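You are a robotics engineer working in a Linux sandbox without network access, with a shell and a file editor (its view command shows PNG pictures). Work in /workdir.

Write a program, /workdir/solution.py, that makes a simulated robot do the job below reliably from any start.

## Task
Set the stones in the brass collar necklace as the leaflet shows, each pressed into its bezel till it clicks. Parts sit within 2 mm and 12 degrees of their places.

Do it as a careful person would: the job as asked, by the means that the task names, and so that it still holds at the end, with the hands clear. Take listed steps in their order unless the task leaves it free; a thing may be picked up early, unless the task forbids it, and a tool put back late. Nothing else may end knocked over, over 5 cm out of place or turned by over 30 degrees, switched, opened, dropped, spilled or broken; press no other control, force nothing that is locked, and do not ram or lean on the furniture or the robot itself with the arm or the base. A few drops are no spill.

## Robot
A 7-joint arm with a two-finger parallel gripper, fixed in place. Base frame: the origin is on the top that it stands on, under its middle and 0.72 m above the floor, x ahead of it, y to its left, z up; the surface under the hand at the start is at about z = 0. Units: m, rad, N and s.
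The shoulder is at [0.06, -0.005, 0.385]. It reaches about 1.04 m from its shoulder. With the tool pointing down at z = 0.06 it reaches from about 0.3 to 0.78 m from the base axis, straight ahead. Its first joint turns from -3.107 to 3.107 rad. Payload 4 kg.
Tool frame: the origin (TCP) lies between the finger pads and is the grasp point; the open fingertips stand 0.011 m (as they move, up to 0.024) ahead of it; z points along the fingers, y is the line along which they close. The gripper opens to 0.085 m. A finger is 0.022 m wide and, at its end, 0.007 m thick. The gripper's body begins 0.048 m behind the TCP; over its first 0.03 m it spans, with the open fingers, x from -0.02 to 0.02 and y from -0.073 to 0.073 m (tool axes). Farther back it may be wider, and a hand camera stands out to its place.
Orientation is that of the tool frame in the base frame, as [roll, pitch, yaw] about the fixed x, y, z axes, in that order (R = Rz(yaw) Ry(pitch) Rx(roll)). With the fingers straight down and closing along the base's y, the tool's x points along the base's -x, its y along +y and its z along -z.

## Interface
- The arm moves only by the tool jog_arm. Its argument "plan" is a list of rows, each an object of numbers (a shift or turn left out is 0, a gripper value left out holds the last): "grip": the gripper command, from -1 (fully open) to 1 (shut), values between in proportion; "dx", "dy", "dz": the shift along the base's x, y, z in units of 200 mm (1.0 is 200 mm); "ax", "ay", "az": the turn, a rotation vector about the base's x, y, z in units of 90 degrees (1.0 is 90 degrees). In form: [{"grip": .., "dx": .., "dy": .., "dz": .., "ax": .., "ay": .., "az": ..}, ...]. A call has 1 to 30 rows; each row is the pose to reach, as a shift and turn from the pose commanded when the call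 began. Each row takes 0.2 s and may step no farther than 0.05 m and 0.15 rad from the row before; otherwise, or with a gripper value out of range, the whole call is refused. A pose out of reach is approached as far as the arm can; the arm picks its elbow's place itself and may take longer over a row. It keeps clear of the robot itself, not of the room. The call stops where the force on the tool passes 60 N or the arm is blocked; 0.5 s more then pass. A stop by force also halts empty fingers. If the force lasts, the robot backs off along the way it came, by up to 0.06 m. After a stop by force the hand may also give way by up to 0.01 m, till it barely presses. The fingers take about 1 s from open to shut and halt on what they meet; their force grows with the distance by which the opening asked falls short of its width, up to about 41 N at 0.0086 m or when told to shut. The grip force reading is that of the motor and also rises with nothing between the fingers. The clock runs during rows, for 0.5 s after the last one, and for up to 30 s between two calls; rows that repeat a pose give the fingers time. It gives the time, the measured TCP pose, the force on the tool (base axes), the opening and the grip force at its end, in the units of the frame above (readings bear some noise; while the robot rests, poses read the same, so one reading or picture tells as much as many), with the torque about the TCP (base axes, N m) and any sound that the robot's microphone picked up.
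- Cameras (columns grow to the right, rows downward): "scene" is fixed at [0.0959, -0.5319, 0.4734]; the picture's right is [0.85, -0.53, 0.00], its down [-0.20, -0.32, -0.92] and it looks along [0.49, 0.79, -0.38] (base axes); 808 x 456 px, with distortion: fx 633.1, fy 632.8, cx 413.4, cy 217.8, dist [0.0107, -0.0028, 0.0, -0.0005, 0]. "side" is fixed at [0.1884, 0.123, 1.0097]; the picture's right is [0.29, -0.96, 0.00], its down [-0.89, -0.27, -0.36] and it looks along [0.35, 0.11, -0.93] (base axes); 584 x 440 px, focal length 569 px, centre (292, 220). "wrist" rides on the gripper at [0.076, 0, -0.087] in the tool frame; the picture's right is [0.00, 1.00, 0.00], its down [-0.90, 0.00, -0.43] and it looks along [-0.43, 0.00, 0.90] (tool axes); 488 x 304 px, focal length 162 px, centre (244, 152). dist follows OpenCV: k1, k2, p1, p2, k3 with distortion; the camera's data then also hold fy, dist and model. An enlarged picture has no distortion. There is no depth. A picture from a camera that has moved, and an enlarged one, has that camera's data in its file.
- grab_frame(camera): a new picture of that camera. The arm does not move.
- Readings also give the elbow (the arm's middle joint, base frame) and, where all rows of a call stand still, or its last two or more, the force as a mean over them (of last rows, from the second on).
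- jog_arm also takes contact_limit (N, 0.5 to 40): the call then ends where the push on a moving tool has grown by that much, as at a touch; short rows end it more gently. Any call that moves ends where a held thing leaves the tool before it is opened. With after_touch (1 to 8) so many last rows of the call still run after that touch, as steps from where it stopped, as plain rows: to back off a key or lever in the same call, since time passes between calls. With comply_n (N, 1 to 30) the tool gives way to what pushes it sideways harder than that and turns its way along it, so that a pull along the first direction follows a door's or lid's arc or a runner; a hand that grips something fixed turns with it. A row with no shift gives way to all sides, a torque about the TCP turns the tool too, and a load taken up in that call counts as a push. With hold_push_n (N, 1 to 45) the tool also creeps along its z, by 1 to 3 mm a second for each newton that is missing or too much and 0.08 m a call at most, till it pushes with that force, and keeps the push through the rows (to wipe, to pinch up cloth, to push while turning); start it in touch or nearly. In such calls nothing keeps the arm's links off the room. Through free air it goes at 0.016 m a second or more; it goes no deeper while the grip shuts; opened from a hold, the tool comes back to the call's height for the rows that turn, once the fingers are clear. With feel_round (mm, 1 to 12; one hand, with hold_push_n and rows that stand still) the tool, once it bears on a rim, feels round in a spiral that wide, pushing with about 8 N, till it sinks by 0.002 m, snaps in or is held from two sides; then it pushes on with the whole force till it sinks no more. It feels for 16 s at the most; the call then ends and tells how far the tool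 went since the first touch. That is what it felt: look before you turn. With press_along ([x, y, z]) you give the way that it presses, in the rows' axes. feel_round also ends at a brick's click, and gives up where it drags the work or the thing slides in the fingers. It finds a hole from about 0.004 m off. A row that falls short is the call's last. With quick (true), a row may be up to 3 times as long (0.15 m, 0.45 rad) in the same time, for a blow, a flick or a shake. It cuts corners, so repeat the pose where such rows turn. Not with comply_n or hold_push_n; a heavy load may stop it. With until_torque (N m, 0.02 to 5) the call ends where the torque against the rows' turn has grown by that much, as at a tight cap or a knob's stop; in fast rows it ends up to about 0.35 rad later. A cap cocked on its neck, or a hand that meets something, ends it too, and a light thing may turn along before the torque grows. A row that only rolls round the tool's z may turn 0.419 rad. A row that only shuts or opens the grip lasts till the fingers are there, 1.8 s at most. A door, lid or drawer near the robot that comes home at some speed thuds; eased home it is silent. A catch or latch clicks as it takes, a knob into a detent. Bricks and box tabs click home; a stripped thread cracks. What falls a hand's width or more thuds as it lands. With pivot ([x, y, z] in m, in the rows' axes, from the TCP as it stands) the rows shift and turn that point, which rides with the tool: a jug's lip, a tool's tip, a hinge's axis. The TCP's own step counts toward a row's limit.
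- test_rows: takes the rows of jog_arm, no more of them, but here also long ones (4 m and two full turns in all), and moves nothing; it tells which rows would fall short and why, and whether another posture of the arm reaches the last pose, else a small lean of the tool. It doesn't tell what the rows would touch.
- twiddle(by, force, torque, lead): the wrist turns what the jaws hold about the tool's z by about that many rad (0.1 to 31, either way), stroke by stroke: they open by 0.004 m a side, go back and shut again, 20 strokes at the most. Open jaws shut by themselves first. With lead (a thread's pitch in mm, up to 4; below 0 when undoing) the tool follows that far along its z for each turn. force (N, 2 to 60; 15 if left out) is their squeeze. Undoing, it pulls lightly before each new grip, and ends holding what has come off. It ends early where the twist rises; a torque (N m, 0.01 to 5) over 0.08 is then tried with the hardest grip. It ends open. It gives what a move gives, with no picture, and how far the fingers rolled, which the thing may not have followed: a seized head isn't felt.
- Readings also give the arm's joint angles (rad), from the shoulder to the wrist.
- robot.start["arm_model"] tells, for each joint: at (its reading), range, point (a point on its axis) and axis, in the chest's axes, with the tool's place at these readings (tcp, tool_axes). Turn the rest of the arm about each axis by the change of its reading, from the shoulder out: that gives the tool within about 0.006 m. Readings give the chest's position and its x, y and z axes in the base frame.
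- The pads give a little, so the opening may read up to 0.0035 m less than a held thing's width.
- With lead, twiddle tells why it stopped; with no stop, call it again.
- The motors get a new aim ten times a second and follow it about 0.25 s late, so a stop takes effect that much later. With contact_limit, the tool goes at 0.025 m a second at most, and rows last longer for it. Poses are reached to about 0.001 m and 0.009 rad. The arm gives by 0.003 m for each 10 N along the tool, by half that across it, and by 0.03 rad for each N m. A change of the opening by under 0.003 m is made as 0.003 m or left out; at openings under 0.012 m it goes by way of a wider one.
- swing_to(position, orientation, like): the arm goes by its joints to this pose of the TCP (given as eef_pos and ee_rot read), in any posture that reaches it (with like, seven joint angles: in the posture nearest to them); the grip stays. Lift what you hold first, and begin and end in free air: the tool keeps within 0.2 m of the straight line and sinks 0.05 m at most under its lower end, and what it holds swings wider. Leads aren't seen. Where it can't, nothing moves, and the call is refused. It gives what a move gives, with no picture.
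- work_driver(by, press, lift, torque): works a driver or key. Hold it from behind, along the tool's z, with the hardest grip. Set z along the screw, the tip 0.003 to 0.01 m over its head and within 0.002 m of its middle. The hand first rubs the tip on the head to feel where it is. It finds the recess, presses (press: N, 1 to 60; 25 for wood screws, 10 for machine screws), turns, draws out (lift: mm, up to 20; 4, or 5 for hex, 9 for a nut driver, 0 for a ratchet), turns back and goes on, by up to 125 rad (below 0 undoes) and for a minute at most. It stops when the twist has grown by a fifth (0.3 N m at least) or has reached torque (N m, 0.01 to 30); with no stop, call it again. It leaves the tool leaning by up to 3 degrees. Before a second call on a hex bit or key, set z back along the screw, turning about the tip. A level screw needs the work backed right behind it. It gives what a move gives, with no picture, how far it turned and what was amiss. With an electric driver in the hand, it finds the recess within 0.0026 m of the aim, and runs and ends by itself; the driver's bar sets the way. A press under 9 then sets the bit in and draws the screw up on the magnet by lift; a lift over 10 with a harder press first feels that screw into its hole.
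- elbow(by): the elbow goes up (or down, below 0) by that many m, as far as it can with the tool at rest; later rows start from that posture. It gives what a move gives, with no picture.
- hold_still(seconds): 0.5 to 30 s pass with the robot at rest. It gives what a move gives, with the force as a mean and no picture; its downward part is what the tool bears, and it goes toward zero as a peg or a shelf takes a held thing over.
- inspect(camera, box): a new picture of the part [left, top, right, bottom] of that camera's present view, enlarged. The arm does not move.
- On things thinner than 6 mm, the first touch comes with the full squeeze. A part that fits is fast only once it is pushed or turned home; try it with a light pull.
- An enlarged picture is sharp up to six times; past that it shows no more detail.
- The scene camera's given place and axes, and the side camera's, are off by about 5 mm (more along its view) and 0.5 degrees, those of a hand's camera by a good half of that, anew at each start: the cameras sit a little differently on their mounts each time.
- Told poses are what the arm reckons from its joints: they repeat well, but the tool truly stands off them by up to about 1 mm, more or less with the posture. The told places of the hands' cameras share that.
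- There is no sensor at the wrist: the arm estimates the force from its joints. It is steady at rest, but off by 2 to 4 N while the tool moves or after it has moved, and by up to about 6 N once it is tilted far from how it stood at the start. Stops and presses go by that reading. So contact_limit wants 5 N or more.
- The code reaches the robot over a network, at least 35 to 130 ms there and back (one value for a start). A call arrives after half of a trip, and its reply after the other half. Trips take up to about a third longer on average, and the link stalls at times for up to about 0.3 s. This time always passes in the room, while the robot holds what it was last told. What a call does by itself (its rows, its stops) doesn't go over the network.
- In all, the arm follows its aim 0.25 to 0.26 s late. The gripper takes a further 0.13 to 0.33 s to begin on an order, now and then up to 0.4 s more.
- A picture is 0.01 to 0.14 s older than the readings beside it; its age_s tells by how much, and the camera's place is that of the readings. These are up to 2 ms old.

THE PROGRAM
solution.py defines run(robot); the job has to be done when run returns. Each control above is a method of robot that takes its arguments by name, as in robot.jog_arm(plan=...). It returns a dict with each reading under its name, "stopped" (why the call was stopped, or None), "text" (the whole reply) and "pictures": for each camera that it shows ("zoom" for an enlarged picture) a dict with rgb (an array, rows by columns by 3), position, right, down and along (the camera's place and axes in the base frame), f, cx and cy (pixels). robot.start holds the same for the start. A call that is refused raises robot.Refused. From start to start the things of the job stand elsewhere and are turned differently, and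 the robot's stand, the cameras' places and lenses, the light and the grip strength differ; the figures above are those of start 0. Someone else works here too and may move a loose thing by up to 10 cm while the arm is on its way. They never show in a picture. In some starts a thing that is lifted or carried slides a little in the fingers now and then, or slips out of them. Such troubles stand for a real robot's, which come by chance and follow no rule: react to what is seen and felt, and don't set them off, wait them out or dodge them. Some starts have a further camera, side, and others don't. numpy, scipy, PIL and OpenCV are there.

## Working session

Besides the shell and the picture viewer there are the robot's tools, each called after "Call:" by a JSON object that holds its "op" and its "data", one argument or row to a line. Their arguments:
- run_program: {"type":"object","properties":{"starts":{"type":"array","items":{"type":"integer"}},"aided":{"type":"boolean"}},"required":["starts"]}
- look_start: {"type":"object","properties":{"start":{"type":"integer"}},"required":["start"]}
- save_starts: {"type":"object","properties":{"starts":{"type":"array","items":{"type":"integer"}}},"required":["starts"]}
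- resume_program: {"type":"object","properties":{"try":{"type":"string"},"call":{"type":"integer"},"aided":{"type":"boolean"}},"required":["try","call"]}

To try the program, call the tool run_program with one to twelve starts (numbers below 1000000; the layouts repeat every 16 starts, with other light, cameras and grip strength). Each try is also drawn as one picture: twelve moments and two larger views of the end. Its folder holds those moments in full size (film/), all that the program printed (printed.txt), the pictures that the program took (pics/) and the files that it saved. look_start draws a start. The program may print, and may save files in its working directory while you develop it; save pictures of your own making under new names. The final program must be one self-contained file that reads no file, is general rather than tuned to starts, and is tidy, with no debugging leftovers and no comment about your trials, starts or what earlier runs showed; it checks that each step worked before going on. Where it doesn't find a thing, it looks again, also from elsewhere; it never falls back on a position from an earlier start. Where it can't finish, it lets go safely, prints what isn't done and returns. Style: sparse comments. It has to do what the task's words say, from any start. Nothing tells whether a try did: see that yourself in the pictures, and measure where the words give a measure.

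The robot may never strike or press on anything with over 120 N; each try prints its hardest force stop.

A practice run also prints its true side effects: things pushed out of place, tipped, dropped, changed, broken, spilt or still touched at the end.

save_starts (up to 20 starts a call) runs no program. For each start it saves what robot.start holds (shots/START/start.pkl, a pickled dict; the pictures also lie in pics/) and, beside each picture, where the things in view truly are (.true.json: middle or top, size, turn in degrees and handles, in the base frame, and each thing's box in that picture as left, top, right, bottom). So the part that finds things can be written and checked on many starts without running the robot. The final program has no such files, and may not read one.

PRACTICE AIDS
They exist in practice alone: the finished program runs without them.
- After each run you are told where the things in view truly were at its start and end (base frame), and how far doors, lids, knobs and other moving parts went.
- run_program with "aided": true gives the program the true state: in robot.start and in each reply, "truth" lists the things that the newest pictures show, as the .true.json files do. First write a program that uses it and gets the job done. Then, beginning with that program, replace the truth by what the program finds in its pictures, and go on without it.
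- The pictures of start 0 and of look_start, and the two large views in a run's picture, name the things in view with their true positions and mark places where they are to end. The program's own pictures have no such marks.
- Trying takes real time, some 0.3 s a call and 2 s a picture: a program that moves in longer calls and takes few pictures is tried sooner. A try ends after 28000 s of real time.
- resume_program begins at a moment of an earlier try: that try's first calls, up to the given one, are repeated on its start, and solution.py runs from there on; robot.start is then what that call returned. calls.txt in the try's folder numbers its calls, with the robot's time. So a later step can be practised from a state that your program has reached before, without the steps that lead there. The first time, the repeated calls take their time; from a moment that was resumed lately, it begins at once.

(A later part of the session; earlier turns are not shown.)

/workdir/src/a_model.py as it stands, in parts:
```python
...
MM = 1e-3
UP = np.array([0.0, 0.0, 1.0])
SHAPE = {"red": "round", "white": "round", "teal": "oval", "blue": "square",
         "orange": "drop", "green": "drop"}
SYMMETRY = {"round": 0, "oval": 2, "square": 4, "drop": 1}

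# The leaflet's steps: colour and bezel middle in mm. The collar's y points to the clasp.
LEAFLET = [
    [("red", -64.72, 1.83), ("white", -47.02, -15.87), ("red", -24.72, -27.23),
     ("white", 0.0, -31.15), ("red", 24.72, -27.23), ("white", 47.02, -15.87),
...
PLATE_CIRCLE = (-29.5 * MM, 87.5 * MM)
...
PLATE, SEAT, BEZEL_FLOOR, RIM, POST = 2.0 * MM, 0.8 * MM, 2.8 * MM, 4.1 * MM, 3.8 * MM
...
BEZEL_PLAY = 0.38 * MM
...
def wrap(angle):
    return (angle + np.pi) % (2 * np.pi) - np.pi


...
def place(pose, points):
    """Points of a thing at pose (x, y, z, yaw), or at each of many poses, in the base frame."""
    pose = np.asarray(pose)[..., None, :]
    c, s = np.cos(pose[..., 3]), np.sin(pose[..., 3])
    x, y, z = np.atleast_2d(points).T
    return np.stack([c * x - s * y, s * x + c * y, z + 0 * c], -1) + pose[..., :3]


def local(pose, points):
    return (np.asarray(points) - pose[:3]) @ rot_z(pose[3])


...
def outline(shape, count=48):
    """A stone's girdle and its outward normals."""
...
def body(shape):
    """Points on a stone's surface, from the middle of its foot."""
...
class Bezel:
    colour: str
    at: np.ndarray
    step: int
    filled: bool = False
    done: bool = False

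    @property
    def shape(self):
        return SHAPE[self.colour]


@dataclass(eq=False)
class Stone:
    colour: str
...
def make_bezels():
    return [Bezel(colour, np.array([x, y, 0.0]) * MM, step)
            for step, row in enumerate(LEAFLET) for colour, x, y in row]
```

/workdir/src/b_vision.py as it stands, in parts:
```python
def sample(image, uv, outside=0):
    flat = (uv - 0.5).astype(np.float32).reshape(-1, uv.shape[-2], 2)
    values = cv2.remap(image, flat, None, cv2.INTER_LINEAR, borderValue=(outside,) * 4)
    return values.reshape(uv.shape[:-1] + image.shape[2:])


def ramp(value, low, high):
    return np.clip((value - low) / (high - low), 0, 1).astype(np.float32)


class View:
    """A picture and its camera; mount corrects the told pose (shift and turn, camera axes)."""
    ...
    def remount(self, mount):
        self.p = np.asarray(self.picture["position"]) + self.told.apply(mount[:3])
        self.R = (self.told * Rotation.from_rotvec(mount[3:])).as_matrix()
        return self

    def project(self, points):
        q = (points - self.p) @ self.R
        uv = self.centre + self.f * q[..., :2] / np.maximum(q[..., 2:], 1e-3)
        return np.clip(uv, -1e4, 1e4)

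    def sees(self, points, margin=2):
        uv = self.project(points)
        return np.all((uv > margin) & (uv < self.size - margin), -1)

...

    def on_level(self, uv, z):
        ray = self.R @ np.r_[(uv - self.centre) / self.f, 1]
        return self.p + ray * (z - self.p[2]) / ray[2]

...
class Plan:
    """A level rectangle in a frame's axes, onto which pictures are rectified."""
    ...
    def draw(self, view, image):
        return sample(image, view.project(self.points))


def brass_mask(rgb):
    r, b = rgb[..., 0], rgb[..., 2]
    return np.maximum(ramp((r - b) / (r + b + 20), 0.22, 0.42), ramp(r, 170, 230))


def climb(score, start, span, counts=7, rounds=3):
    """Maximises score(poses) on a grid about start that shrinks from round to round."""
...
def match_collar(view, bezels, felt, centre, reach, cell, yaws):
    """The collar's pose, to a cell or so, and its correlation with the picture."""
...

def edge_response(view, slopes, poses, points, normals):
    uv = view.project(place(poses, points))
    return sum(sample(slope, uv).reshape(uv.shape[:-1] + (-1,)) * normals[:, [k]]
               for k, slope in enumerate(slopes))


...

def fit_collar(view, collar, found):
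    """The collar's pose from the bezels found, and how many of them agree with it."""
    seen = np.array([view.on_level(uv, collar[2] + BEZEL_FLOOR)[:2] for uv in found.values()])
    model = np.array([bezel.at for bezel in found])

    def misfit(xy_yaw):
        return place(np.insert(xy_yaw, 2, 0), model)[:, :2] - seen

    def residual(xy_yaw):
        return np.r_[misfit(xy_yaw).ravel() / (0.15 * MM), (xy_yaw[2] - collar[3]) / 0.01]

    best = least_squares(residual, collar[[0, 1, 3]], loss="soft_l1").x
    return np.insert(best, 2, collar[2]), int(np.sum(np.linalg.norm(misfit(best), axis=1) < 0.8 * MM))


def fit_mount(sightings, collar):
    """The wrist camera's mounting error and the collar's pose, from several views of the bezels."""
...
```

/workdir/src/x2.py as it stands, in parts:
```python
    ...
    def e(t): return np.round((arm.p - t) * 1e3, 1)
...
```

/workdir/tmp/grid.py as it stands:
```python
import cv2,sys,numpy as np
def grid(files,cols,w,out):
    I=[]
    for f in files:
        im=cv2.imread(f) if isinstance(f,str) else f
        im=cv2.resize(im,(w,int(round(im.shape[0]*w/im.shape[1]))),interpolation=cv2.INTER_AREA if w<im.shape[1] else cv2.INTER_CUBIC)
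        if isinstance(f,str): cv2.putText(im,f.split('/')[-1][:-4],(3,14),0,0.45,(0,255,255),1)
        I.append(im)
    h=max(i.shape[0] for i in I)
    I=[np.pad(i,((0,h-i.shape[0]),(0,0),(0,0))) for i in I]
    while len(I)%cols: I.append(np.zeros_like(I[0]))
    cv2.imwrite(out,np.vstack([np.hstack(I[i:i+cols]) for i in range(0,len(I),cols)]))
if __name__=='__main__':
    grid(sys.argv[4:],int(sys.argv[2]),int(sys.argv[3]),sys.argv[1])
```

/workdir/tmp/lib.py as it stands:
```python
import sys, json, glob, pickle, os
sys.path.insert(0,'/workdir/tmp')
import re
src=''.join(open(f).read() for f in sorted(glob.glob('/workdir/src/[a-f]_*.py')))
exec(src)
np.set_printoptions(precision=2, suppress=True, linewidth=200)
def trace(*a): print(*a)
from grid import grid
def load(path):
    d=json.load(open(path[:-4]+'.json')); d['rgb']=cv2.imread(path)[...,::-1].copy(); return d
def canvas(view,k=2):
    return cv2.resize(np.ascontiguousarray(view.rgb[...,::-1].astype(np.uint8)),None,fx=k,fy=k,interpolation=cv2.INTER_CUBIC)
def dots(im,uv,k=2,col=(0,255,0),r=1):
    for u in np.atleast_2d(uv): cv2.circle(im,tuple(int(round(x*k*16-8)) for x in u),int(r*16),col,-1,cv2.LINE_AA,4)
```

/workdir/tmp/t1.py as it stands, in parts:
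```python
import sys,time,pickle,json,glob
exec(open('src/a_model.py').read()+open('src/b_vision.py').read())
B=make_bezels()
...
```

```bash
cd /workdir; cat $(ls -d runs/*_start2 | tail -1)/log.txt
```

```text
['stopped', 'text', '4.34 times; it has an f, cx and cy of its own', 'pictures'] 4.34 times; it has an f, cx and cy of its own clock: 9.8
eef_pos: [0.5204, 0.1698, 0.2]
ee_rot: [-3.14, 0.002, -0.803]
force: [-0.2, 0.0, 1.5]
wrist_torque: [0.09, -0.08, -0.11]
gripper_width: 0.03
grasp_force: 0.2
joint angles: [0.365, 0.653, 0.026, 1.646, -0.024, 0.841, -1.131]
elbow: [0.3011, 0.086, 0.719]
joints allow a turn about the tool's z of: [2.793, -5.061]
chest position: [-0.0001, 0.0001, 0.3849]
chest axes: [[1.0, 0.0, 0.0], [0.0, 1.0, 0.0], [0.0, 0.0, 1.0]]
rep [0.4 0.4 0. ] [ 0.3  0.3 -0.1] [ 0.2  0.4 -0.6] [ 0.   0.2 -0.6]
rep [0.4 0.3 0.4] [0.2 0.1 0.3] [-0.4  0.3 -0.3] [0.4 0.7 0.3]
rep [0.  0.1 0.4] [-0.2  0.1 -0.2] [-0.1  0.1 -0.3] [-0.2  0.2  0.1]
rep [ 0.1 -0.2  0.4] [-0.7  0.1  0.1] [-0.1  0.1 -0.1] [ 0.2  0.2 -0.7]
stair 0
[[-0.1 -0.1 -0.1  1.1  1.1  1.1  1.1  1.1  2.   2.   2.   2.   0.9  0.9  0.9  0.9  0.9 -0.2 -0.1 -0.1]
 [-0.2 -0.2 -0.2 -0.1 -0.1 -0.1 -0.1 -0.1 -0.2 -0.1 -0.1 -0.2 -0.1 -0.1 -0.1 -0.1 -0.1  0.   0.   0. ]
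 [ 0.3  0.3  0.3  0.   0.   0.   0.   0.   0.1  0.1  0.1  0.1  0.   0.1  0.1  0.1  0.1 -0.1  0.  -0.1]]
stair 1
[[-0.2 -0.2 -0.2 -0.3 -0.2 -0.2 -0.2 -0.1 -0.2 -0.1 -0.2 -0.1 -0.2 -0.4 -0.3 -0.3 -0.3 -0.3 -0.2 -0.2]
 [ 0.   0.   1.1  1.   1.   1.   1.   2.1  2.   2.   2.   2.   2.   0.9  1.   1.   1.   1.  -0.1 -0.1]
 [ 0.   0.   0.  -0.1 -0.1 -0.1 -0.1  0.  -0.2 -0.1 -0.1 -0.1 -0.1 -0.1  0.   0.   0.   0.  -0.2 -0.1]]
stair 2
[[-0.4 -0.4 -0.3 -0.3 -0.3 -0.3 -0.3 -0.4 -0.4 -0.4 -0.4 -0.4 -0.4 -0.6 -0.6 -0.6 -0.6 -0.6 -0.6 -0.4]
 [ 0.2  0.2  0.1  0.2  0.2  0.1  0.2  0.1  0.2  0.2  0.2  0.1  0.1  0.2  0.1  0.2  0.1  0.1  0.2  0.1]
 [ 0.   0.   1.   0.9  0.9  0.9  0.9  1.7  1.7  1.7  1.7  1.7  1.7  0.6  0.6  0.7  0.6  0.7  0.7 -0.3]]
gain 0.4 [-0.1 -0. ] [ 0.  -0.2] [ 0.  -0.2] [-0.1  0.9] [ 0.  -0.4] [ 0.  -0.3] [ 0.1 -0.4]
gain 0.4 [-0.1  0.6] [-0.4  0.5] [-0.4 -0.7] [0.7 0.6] [0.5 0.4] [-0.3 -0.2] [-0.3 -0.3]
gain 0.4 [0.4 0.9] [-0.5 -0.2] [-0.4 -0.2] [-0.4 -0.1] [ 0.5 -0.3] [ 0.6 -0.2] [ 0.1 -0. ]
gain 0.4 [0.2 0.3] [-0.4  0.4] [-0.3  0.5] [-0.2 -1. ] [-0.3  0.2] [-0.4 -0. ] [ 1.  -0.6]
gain 0.7 [-0.2  0.6] [-0.3 -0.7] [-0.2 -0.6] [0.1 0.7] [0.  0.6] [-0.1 -0.6] [ 0.  -0.5]
gain 0.7 [0.  0.7] [-0.4 -0.4] [-0.4 -0.3] [ 0.9 -0.3] [-0.5  0.7] [-0.3 -0.5] [-0.1 -0.2]
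gain 0.7 [0.2 0.4] [0.  0.3] [0.  0.3] [-0.1 -0.9] [0.1 0.1] [0. 0.] [-0.1  0.1]
gain 0.7 [-0.1  0.1] [-0.4  0. ] [0.8 0.1] [-0.2  0. ] [-0.1  0. ] [-0.2  0. ] [-0.2  0. ]
```

```bash
cd /workdir; grep -h -o '"name": "collar necklace[^}]*' shots/0/pics/*side*.true.json | head -3; python3 - <<'E'
import re
s=open('src/b_vision.py').read()
a=s.index('def edge_response'); b=s.index('def fit_collar')
new='''def fit_outline(view, slopes, rate, pose, points, span, counts=7):
    """Moves the pose till its outline lies on the picture's edges; span is (x, y, z, yaw, swelling)."""
    uv = view.project(place(pose, points))
    tangents = np.roll(uv, -1, 0) - np.roll(uv, 1, 0)
    normals = tangents[:, ::-1] * [1, -1] / (np.linalg.norm(tangents, axis=1)[:, None] + 1e-9)
    normals *= np.sign(np.sum(normals * (uv - uv.mean(0))))
    swell = normals * view.scale(pose[:3])

    def response(poses):
        at = view.project(place(poses[..., :4], points)) + swell * poses[..., 4, None, None]
        return rate(sum(sample(slope, at).reshape(at.shape[:-1] + (-1,)) * normals[:, [k]]
                        for k, slope in enumerate(slopes)))

    best, _ = climb(lambda poses: response(poses).mean(-1), np.r_[pose, 0], span, counts)
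    return best[:4], response(best)


def rising(slope):
    return slope[..., 0]


def falling(slope):
    return -slope[..., 0]


def changing(slope):
    size = np.linalg.norm(slope, axis=-1)
    return size / (size + 0.3)


def find_bezels(view, collar, bezels, reach):
    """Where the dark floors of these bezels are seen: {bezel: pixel of its middle}."""
    mask = brass_mask(view.rgb)
    scale = view.scale(place(collar, bezels[0].at)[0])
    coarse, fine = view.slopes(mask, scale * 0.9 * MM), view.slopes(mask, scale * 0.25 * MM)
    found = {}
    for bezel in bezels:
        girdle, normals = outline(bezel.shape)
        pose = bezel.pose(collar)
        # The floor is bounded by the rim's top on the near side and by the wall's foot beyond.
        near = ((local(pose, view.p) - girdle) * normals).sum(1) > 0
        edge = girdle + normals * BEZEL_PLAY + np.where(near, RIM, BEZEL_FLOOR)[:, None] * UP
        if view.sees(place(pose, edge)).all():
            pose, _ = fit_outline(view, coarse, rising, pose, edge, (reach, reach, 0, 0, 0), 11)
            pose, response = fit_outline(view, fine, rising, pose, edge, (0.8 * MM, 0.8 * MM, 0, 0, 1 * MM), 9)
            if np.mean(response > 0.2) > 0.8:
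                found[bezel] = view.project(pose[:3] + UP * BEZEL_FLOOR)
    return found


'''
s=s[:a]+new+s[b:]
s=s.replace('''    def on_level(self, uv, z):
        ray = self.R @ np.r_[(uv - self.centre) / self.f, 1]
''','''    def on_level(self, uv, z):
        ray = self.R @ np.r_[(uv - self.centre) / self.f, 1]
''')
s+='''

def likeness(rgb, colour):
    """How much each pixel looks like a stone of that colour."""
    hue, saturation, value = cv2.split(cv2.cvtColor(cv2.GaussianBlur(rgb, (0, 0), 0.7), cv2.COLOR_RGB2HSV))
    if colour == "white":
        return ramp(saturation, 0.36, 0.22) * value / np.float32(170)
    middle, spread, least = HUES[colour]
    off = abs((hue - middle + 180) % 360 - 180)
    return ramp(off, spread + 5, spread) * ramp(saturation * value / (value + 12), least, least + 0.15)


def spot_stones(view, frame, reach, colours):
    """Patches of stone colour and size round a point: (colour, position, strength)."""
    cell = 1 * MM
    span = (-reach - 0.02, reach + 0.02)
    plan = Plan(frame, span, span, cell)
    seen = view.sees(plan.points) & (np.hypot(plan.x, plan.y) < reach)
    radius = np.hypot(*np.mgrid[-20:21, -20:21]) * cell
    spots = []
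    for colour in colours:
        sizes = np.linalg.norm(outline(SHAPE[colour])[0], axis=1)
        image = plan.draw(view, likeness(view.rgb, colour))
        core, ring = (cv2.filter2D(image, -1, (part / part.sum()).astype(np.float32)) for part in
                      (radius < sizes.mean() - 0.5 * MM, abs(radius - sizes.max() - 5 * MM) < 2 * MM))
        strength = (core - 1.3 * ring) / np.maximum(core, 0.7)
        peaks = seen & (strength > 0.3) & (core == ndimage.maximum_filter(core, 13))
        for at in sorted(zip(*np.nonzero(peaks)), key=lambda at: -strength[at]):
            if all(np.linalg.norm(plan.points[at] - p) > 0.012 for c, p, _ in spots if c == colour):
                spots.append((colour, plan.points[at], float(strength[at])))
    return spots


def silhouette(view, shape, pose, count=56):
    """Evenly spaced points of a stone's body that lie on its outline in this view."""
    points = body(shape)
    uv = view.project(place(pose, points)).astype(np.float32)
    loop = cv2.convexHull(uv, returnPoints=False).ravel()
    loop = np.r_[loop, loop[0]]
    length = np.r_[0, np.cumsum(np.linalg.norm(np.diff(uv[loop], axis=0), axis=1))]
    marks = np.arange(count) * length[-1] / count
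    return np.array([np.interp(marks, length, points[loop, k]) for k in range(3)]).T


def rough_stone(view, colour, pose, reach):
    """A stone's pose from its colour patch, whichever way it is turned, and the patch's contrast."""
    shape = SHAPE[colour]
    slopes = view.slopes(likeness(view.rgb, colour), view.scale(pose[:3]) * 1 * MM)
    turns = np.arange(0, 2 * np.pi / SYMMETRY[shape] - 0.01, np.pi / 12) if SYMMETRY[shape] else [0.0]
    fits = []
    for turn in turns:
        start = pose + [0, 0, 0, turn]
        span = (reach, reach, 0, 0.13 * (shape != "round"), 0)
        fits.append(fit_outline(view, slopes, falling, start, silhouette(view, shape, start), span, (9, 9, 3, 5, 3)))
    pose, response = max(fits, key=lambda fit: fit[1].mean())
    return pose, float(response.mean())


def fine_stone(view, shape, pose, reach=1 * MM):
    """A stone's pose from its edges, and the share of its outline that shows as an edge."""
    light = np.log(view.rgb + 25)
    channels = light - np.float32(0.5) * light.mean(-1, keepdims=True)
    for sigma, span, turn in ((0.35 * MM, reach, 0.15), (0.2 * MM, 0.4 * MM, 0.04)):
        slopes = view.slopes(channels, view.scale(pose[:3]) * sigma)
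        spans = (span, span, 0, turn * (shape != "round"), 0.4 * MM)
        pose, response = fit_outline(view, slopes, changing, pose, silhouette(view, shape, pose), spans, (9, 9, 3, 7, 5))
    return pose, float(np.mean(response > 0.25))


def triangulate(top, slant, level, doubt):
    """Where two lines of sight, each (camera, point), meet; a point of the second."""
    def on_level(sight, z):
        camera, point = sight
        return camera + (point - camera) * (z - camera[2]) / (point[2] - camera[2])

    gap, higher = (on_level(top, z) - on_level(slant, z) for z in (level, level + 1 * MM))
    rate = (higher - gap) / MM
    point = on_level(slant, level - gap @ rate / (rate @ rate + (0.15 * MM / doubt) ** 2))
    return point, float(np.linalg.norm(point - on_level(top, point[2])))
'''
open('src/b_vision.py','w').write(s)
s=open('src/a_model.py').read()
s=s.replace('''"drop": 1}
''','''"drop": 1}
# Hue in degrees, its spread, and the least saturation.
HUES = {"red": (-3, 13, 0.25), "orange": (25, 8, 0.42), "green": (113, 28, 0.2),
        "teal": (175, 18, 0.22), "blue": (230, 15, 0.3)}
''')
s=s.replace('''    done: bool = False

    @property
    def shape(self):
        return SHAPE[self.colour]
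''','''    done: bool = False

    @property
    def shape(self):
        return SHAPE[self.colour]

    def pose(self, collar):
        return np.r_[place(collar, self.at)[0], collar[3]]
''')
open('src/a_model.py','w').write(s)
E
cat > tmp/t2.py <<'E'
from lib import *
import time
for run,collar in (('010_start8',[244.41,384.25,23.2,4711.63]),('010_start2',[551.66,203.4,23.3,3921.03])):
  B=make_bezels(); collar=np.array(collar)/1e3; collar[2]=0.024
  S=[]
  for n in ('020','023','027','030','034','037','041'):
    v=View(load(f'runs/{run}/pics/{n}_zoom.png'))
    t=time.time(); f=find_bezels(v,collar,B,4*MM); S.append((v,f)); 
  for _ in range(2):
    m,collar=fit_mount(S,collar); S=[(v,find_bezels(v.remount(m),collar,B,2*MM)) for v,f in S]
  print(m*1e3,collar*1e3,time.time()-t)
  for v,f in S:
    c,n=fit_collar(v,collar,f); e=np.array([v.on_level(uv,c[2]+BEZEL_FLOOR)-b.pose(c)[:3] for b,uv in f.items()])[:,:2]*1e3
    print(len(f),n,(c-collar)*1e3,e.std(0))
  ims=[]
  for n in ('045','048','052','055' if '2' in run[4:] else '056'):
    v=View(load(f'runs/{run}/pics/{n}_zoom.png'),m); c=v.on_level(v.size/2,0.038)
    im=canvas(v); t=time.time()
    for col,p,s in spot_stones(v,np.r_[c,0],0.12,SHAPE):
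        pose,con=rough_stone(v,col,np.r_[p[:2],0.028,0],4*MM); p2,q=fine_stone(v,SHAPE[col],pose)
        print(col,local(collar,p2[:3])[:2]*1e3,round(np.degrees(wrap(p2[3]-collar[3]))),'s %.2f con %.2f q %.2f'%(s,con,q),(p2-pose)[:2]*1e3)
    print(time.time()-t)
E
python3 tmp/t2.py
```

```text
"name": "collar necklace leaflet", "centre": [0.734, -0.063, 0.133], "size": [0.42, 0.193, 0.265], "yaw": -134.0, "tilt": 0, "foot_top_z": [0.0, 0.265], "box": [369, 4, 584, 303]
[ 0.17 -1.51  1.25  5.42  4.99 -0.66] [ 244.76  384.51   24.   4716.83] 4.429669141769409
14 14 [0.08 0.08 0.   0.82] [0.06 0.05]
15 15 [-0.43  0.24  0.    0.5 ] [0.29 0.29]
11 11 [-0.04 -0.21  0.    0.4 ] [0.08 0.09]
12 12 [ 0.   -0.16  0.    0.16] [0.08 0.1 ]
14 14 [ 0.26 -0.18  0.    0.06] [0.3  0.39]
13 13 [-0.05 -0.08  0.   -0.21] [0.07 0.11]
13 13 [ 0.05  0.04  0.   -0.46] [0.06 0.12]
red [-145.43 -102.06] 90 s 1.00 con 0.83 q 1.00 [0.55 0.48]
red [-199.53  -43.15] 90 s 1.00 con 0.82 q 1.00 [-0.08  0.02]
white [-199.55   15.96] 90 s 0.69 con 0.59 q 1.00 [-0.15 -0.  ]
white [-253.62 -101.91] 90 s 0.68 con 0.39 q 1.00 [-0.07  0.14]
white [-293.03  -64.13] 90 s 0.39 con 0.14 q 0.79 [1.23 0.15]
teal [-199.61 -102.28] -177 s 1.00 con 0.84 q 1.00 [0.09 0.04]
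teal [-253.71  -43.09] -180 s 1.00 con 0.82 q 1.00 [ 0.04 -0.2 ]
blue [-253.52   15.95] 90 s 1.00 con 0.59 q 1.00 [-0.13 -0.35]
green [-145.33  -43.06] -1 s 1.00 con 0.85 q 1.00 [0.25 0.43]
1.7105824947357178
white [-93.02 -64.47] 90 s 0.30 con 0.10 q 0.75 [1.7  0.33]
0.1817626953125
red [ 200.3  -104.53] 90 s 1.00 con 0.85 q 1.00 [-0.04 -0.06]
red [200.33  14.98] 90 s 1.00 con 0.87 q 1.00 [0.17 0.11]
white [146.11 -44.53] 90 s 0.72 con 0.65 q 1.00 [ 0.12 -0.11]
white [ 146.07 -122.88] 90 s 0.38 con 0.15 q 0.54 [1.25 0.06]
white [105.49 -64.  ] 90 s 0.34 con 0.11 q 0.46 [-0.62 -0.4 ]
teal [ 254.59 -103.78] -177 s 1.00 con 0.83 q 1.00 [0.54 0.45]
blue [200.32 -44.5 ] 89 s 1.00 con 0.86 q 1.00 [ 0.39 -0.02]
orange [254.87 -44.71] 0 s 1.00 con 0.86 q 1.00 [0.21 0.01]
orange [ 145.99 -103.55] 2 s 1.00 con 0.60 q 0.88 [0.4  0.05]
1.8941247463226318
red [ 200.62 -105.64] 90 s 1.00 con 0.89 q 1.00 [0.32 0.3 ]
teal [ 254.78 -105.59] 177 s 1.00 con 0.79 q 1.00 [0.12 0.14]
orange [254.8 -46.3] 0 s 1.00 con 0.83 q 1.00 [0.29 0.49]
0.8464999198913574
[-1.07  1.1   0.32 -0.74 -1.32 -3.98] [ 551.93  203.59   24.   3927.66] 3.2552249431610107
13 13 [0.06 0.06 0.   0.48] [0.15 0.21]
15 10 [-0.39  0.22  0.    0.25] [0.44 0.47]
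11 11 [-0.15 -0.25  0.   -0.89] [0.23 0.26]
12 12 [-0.    0.07  0.    0.59] [0.14 0.18]
14 11 [-0.27 -0.08  0.   -0.26] [0.44 0.48]
14 14 [-0.08  0.08  0.   -0.04] [0.22 0.06]
12 11 [ 0.    0.09  0.   -0.25] [0.28 0.11]
red [-200.1   -43.34] 135 s 1.00 con 0.80 q 1.00 [-0.05  0.03]
red [-145.27 -103.13] 135 s 1.00 con 0.83 q 1.00 [-0.19  0.01]
white [-254.38 -102.42] 135 s 0.68 con 0.35 q 1.00 [ 0.01 -0.07]
white [-200.02   16.06] 135 s 0.66 con 0.58 q 1.00 [0.01 0.04]
teal [-254.55  -43.17] 179 s 1.00 con 0.78 q 1.00 [ 0.43 -0.13]
teal [-200.38 -102.62] -178 s 1.00 con 0.78 q 1.00 [0.41 0.33]
blue [-254.74   16.51] -179 s 1.00 con 0.77 q 1.00 [0.32 0.02]
green [-145.83  -43.26] 1 s 1.00 con 0.86 q 1.00 [0.56 0.2 ]
1.2232825756072998
white [ 34.14 -83.4 ] 135 s 0.41 con 0.40 q 0.61 [-1.71  1.94]
white [ 46.18 -15.72] 135 s 0.37 con 0.27 q 1.00 [ 1.07 -1.61]
white [  15.23 -133.68] 135 s 0.32 con 0.10 q 0.61 [ 0.9  -0.06]
white [ 62.89 -36.19] 135 s 0.30 con 0.20 q 0.71 [-1.71 -1.95]
white [62.3   0.73] 135 s 0.30 con 0.11 q 0.95 [-0.08 -1.95]
0.289043664932251
red [199.73  15.94] 135 s 1.00 con 0.85 q 1.00 [ 0.17 -0.23]
red [ 199.58 -103.24] 135 s 1.00 con 0.80 q 1.00 [ 0.47 -0.43]
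white [145.21 -43.83] 135 s 0.65 con 0.51 q 1.00 [-0.07 -0.03]
teal [ 254.41 -103.81] 170 s 1.00 con 0.83 q 1.00 [-0.28  0.39]
blue [199.73 -43.86] 179 s 1.00 con 0.83 q 1.00 [ 0.26 -0.1 ]
orange [254.35 -44.13] 0 s 1.00 con 0.86 q 1.00 [ 0.07 -0.04]
orange [ 145.22 -102.69] 0 s 1.00 con 0.75 q 1.00 [ 0.45 -0.44]
1.3060894012451172
red [ 199.91 -103.76] 135 s 1.00 con 0.83 q 1.00 [ 0.19 -0.11]
white [ 188.65 -241.86] 135 s 0.40 con 0.11 q 0.71 [ 0.34 -1.95]
white [ 251.13 -254.21] 135 s 0.37 con 0.10 q 0.71 [ 1.73 -1.95]
teal [ 254.81 -104.21] -177 s 1.00 con 0.83 q 1.00 [ 0.08 -0.03]
orange [ 145.56 -104.45] -2 s 1.00 con 0.81 q 1.00 [0.19 0.03]
0.7739653587341309
```

```bash
cd /workdir; cat > tmp/t5.py <<'E'
from lib import *
B=make_bezels(); collar=np.array([551.93,203.59,24,3927.66])/1e3; m=np.array([-1.07,1.1,0.32,-0.74,-1.32,-3.98])/1e3
ims=[]
for n in ('023','034'):
    v=View(load(f'runs/010_start2/pics/{n}_zoom.png'),m); f=find_bezels(v,collar,B,2*MM); print(v.f,v.centre,v.p)
    im=canvas(v,2)
    for b,uv in f.items():
        p=v.project(b.pose(collar)[:3]+UP*BEZEL_FLOOR)
        cv2.line(im,tuple(map(int,p*2)),tuple(map(int,(p+(uv-p)*20)*2)),(0,255,0),2); dots(im,p,col=(0,0,255),r=2)
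    ims.append(im)
grid(ims,2,900,'tmp/a.png')
E
python3 tmp/t5.py
```

```text
347.7 [237.6 261.2] [0.53 0.22 0.22]
374.0 [234.8 320. ] [0.59 0.22 0.23]
```

View /workdir/tmp/a.png

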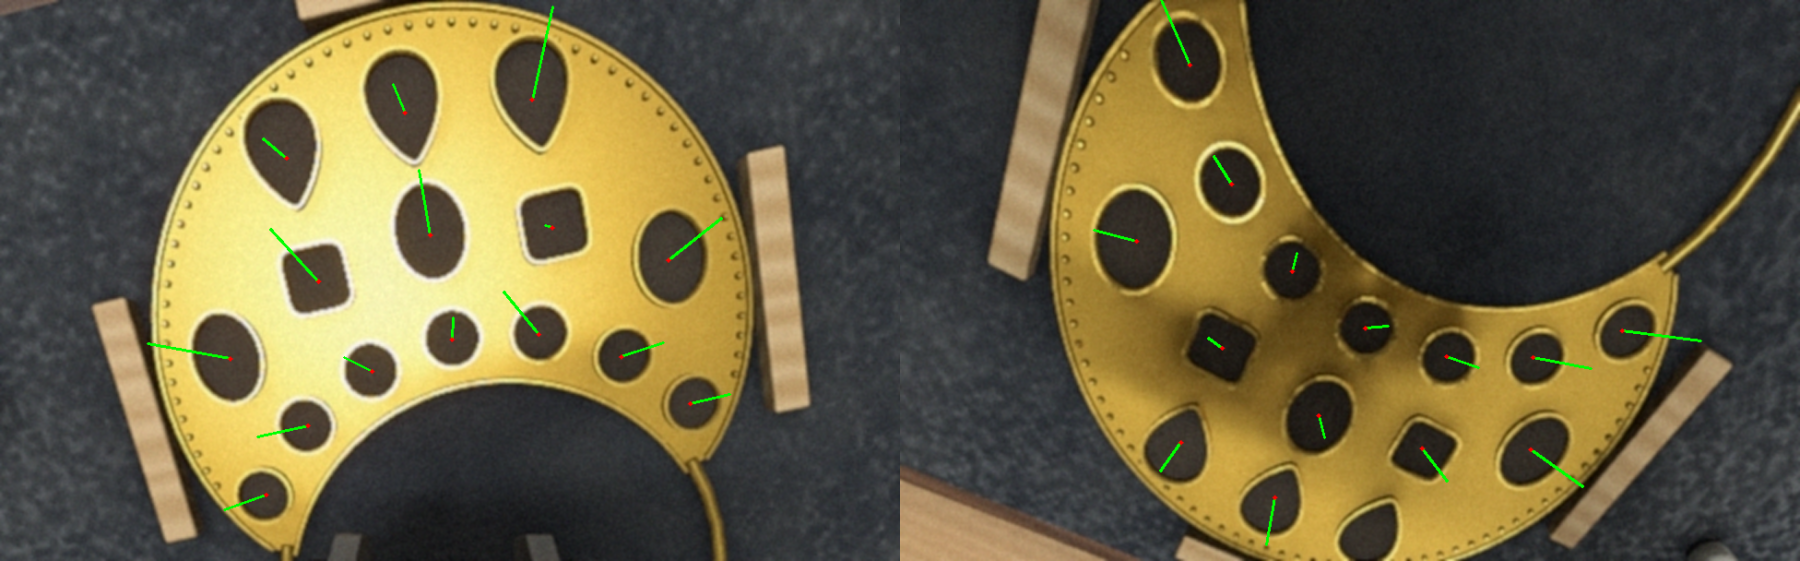

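```bash
cd /workdir; grep -h -o '"name": "brass[^}]*' shots/0/pics/*side*.true.json | head -3; cat > tmp/t6.py <<'E'
from lib import *
B=make_bezels()
for b in B: b.at*=1.022
D=[]
for run,collar in (('010_start8',[244.41,384.25,24,4711.63]),('010_start2',[551.66,203.4,24,3921.03]),('005_start4',None),('006_start4',None)):
  if collar: V=[View(load(f'runs/{run}/pics/{n}_zoom.png')) for n in ('009','020','023','027','030','034','037','041')]; collar=np.array(collar)/1e3
  else:
    V=[View(l[1]) for l in pickle.load(open(f'runs/{run}/log.pkl','rb')) if l[0]=='collar']
    collar,_=match_collar(V[0],B,0.024,V[0].on_level(V[0].size/2,0.026),0.06,2*MM,np.radians(np.arange(0,360,3)))
  S=[]
  for v in V:
    g,_=match_collar(v,B,0.024,place(collar,[0,PLATE_CIRCLE[0],0])[0],0.012,1*MM,collar[3]+np.radians(np.arange(-5,5.1,1)))
    f=find_bezels(v,g,B,3*MM)
    if len(f)>4: S.append((v,f))
  for _ in range(2):
    m,collar=fit_mount(S,collar); S=[(v,find_bezels(v.remount(m),collar,B,2*MM)) for v,f in S]
  print(run,m*1e3,collar*1e3,[len(f) for v,f in S]); D.append((S,m,collar))
half=[b for b in B if b.at[0]>=0]
def model(x):
    M={}
    for i,h in enumerate(half):
        for b in B:
            if abs(abs(b.at[0])-h.at[0])<1e-6 and b.at[1]==h.at[1]: M[b]=np.array([np.sign(b.at[0])*(h.at[0]+x[2*i]*MM),h.at[1]+x[2*i+1]*MM,BEZEL_FLOOR])
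    return M
for freef in (0,1):
  def res(x,sep=False):
    M=model(x); k=18; r=[]; pri=[x[:18]*0.02]; out=[]
    for S,m,c in D:
        mm=x[k:k+6]*MM; cc=c+np.insert(x[k+6:k+9],2,0)*MM; fs=x[k+9]; pri+=[x[k:k+3]/3,x[k+3:k+6]/6,[fs*(0.01 if freef else 100)]]; out.append(x[k:k+10]); k+=10
        for v,f in S:
            P=place(cc,[M[b] for b in f])+x[k:k+3]*MM; pri.append(x[k:k+3]/0.3); k+=3
            uv=v.centre+(v.remount(mm).project(P)-v.centre)*(1+fs/1e3)
            r.append((uv-np.array(list(f.values()))).ravel()/v.scale(P.mean(0))/(0.1*MM))
    return (r,out) if sep else np.concatenate(r+pri)
  x=least_squares(res,np.zeros(18+sum(10+3*len(d[0]) for d in D)),loss='soft_l1').x
  r,out=res(x,True); print('rms',np.sqrt(np.mean(np.concatenate(r)**2))*0.1); print(np.array(out))
  print([(b.colour,*(p[:2]*1e3).round(2).tolist()) for b,p in model(x).items() if p[0]>=0])
E
python3 tmp/t6.py
```

```text
010_start8 [ 0.17 -0.67 -1.5   5.3   4.61 -0.16] [ 245.65  384.49   24.   4716.29] [15, 14, 15, 11, 12, 14, 13, 13]
010_start2 [-1.09  1.87 -2.33 -1.16 -1.07 -4.61] [ 552.58  202.88   24.   3928.34] [14, 13, 15, 11, 12, 14, 14, 12]
005_start4 [-1.73 -2.95 -1.66 -0.6   2.74 -6.95] [ 551.69  132.65   24.   3926.59] [13, 15, 15, 15, 15, 15, 14, 15, 15, 15, 15, 15, 15, 15]
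006_start4 [-0.75 -1.3  -2.26  3.8  -2.62  0.01] [ 551.54  132.28   24.   3919.73] [12, 11, 12, 11, 12]
rms 0.1675284840833814
[[ 0.14 -0.67 -1.43  5.35  4.78 -0.15 -0.03  0.01  0.05  0.  ]
 [-1.11  1.81 -2.29 -1.42 -0.96 -4.52 -0.01  0.01 -0.05  0.  ]
 [-1.57 -2.98 -1.57 -0.84  1.96 -6.44 -0.02 -0.01 -0.83 -0.  ]
 [-0.62 -0.84 -2.24  6.18 -3.29 -0.01 -0.01  0.01 -0.06 -0.  ]]
[('white', 0.0, -31.79), ('red', 25.25, -27.77), ('white', 48.02, -16.2), ('red', 66.09, 1.86), ('teal', 0.0, -61.71), ('blue', 34.46, -56.18), ('teal', 65.59, -40.39), ('green', 0.0, -94.48), ('orange', 34.95, -90.31)]
rms 0.14271370909647202
[[   0.16   -0.91   -1.82    4.5     4.74   -0.4     0.12   -0.      0.27    5.49]
 [  -1.12    1.58   -2.62   -1.9    -1.01   -4.05    0.08   -0.11   -0.54    5.28]
 [  -1.53   -2.91   -0.11   -0.41    1.74   -6.38    0.08   -0.14   -0.96   -5.3 ]
 [  -1.23   -1.84  163.36    5.16   -0.44   -0.04   -0.02   -0.12   -0.08 -859.69]]
[('white', 0.0, -31.94), ('red', 25.17, -27.96), ('white', 47.88, -16.41), ('red', 65.89, 1.58), ('teal', -0.0, -61.78), ('blue', 34.38, -56.31), ('teal', 65.4, -40.54), ('green', 0.0, -94.49), ('orange', 34.86, -90.32)]
```

```bash
cd /workdir; cat >> tmp/t6.py <<'E'
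freef=0; D=[d for d in D[:3]]
base=[b.at.copy() for b in B]
for s in (0.985,0.99,0.995,1.0,1.005):
    o=[]
    for S,m,c in D:
        for b,a in zip(B,base): b.at=a*s
        mm,cc=fit_mount(S,c); E=[]
        for v,f in S:
            v.remount(mm); c2,n=fit_collar(v,cc,f); E+=[v.on_level(uv,c2[2]+BEZEL_FLOOR)-b.pose(c2)[:3] for b,uv in f.items()]
        o+=[mm[2]*1e3,np.sqrt(np.mean(np.array(E)[:,:2]**2))*1e4]
    print(s,np.array(o))
E
sed -i 's/^for freef in (0,1):/for freef in ():/' tmp/t6.py; python3 tmp/t6.py | tail -5; python3 - <<'E'
import json,glob
for f in glob.glob('/workdir/shots/0/pics/*.true.json'):
    for t in json.load(open(f))['things']:
        if 'stone' not in t['name']: print(t)
E
```

```text
0.985 [ 0.58  1.7  -0.43  3.08  1.15  1.93]
0.99 [-0.07  1.42 -1.07  2.76  0.21  1.95]
0.995 [-0.75  1.24 -1.71  2.48 -0.72  1.98]
1.0 [-1.49  1.2  -2.35  2.26 -1.65  2.  ]
1.005 [-2.23  1.29 -3.01  2.1  -2.58  2.03]
{'name': 'collar necklace leaflet', 'centre': [0.734, -0.063, 0.133], 'size': [0.42, 0.193, 0.265], 'yaw': -134.0, 'tilt': 0, 'foot_top_z': [0.0, 0.265], 'box': [212, 113, 348, 281]}
{'name': 'collar necklace leaflet', 'centre': [0.734, -0.063, 0.133], 'size': [0.42, 0.193, 0.265], 'yaw': -134.0, 'tilt': 0, 'foot_top_z': [0.0, 0.265], 'box': [369, 4, 584, 303]}
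{'name': 'collar necklace leaflet', 'centre': [0.734, -0.063, 0.133], 'size': [0.42, 0.193, 0.265], 'yaw': -134.0, 'tilt': 0, 'foot_top_z': [0.0, 0.265], 'box': [548, 123, 744, 445]}
```

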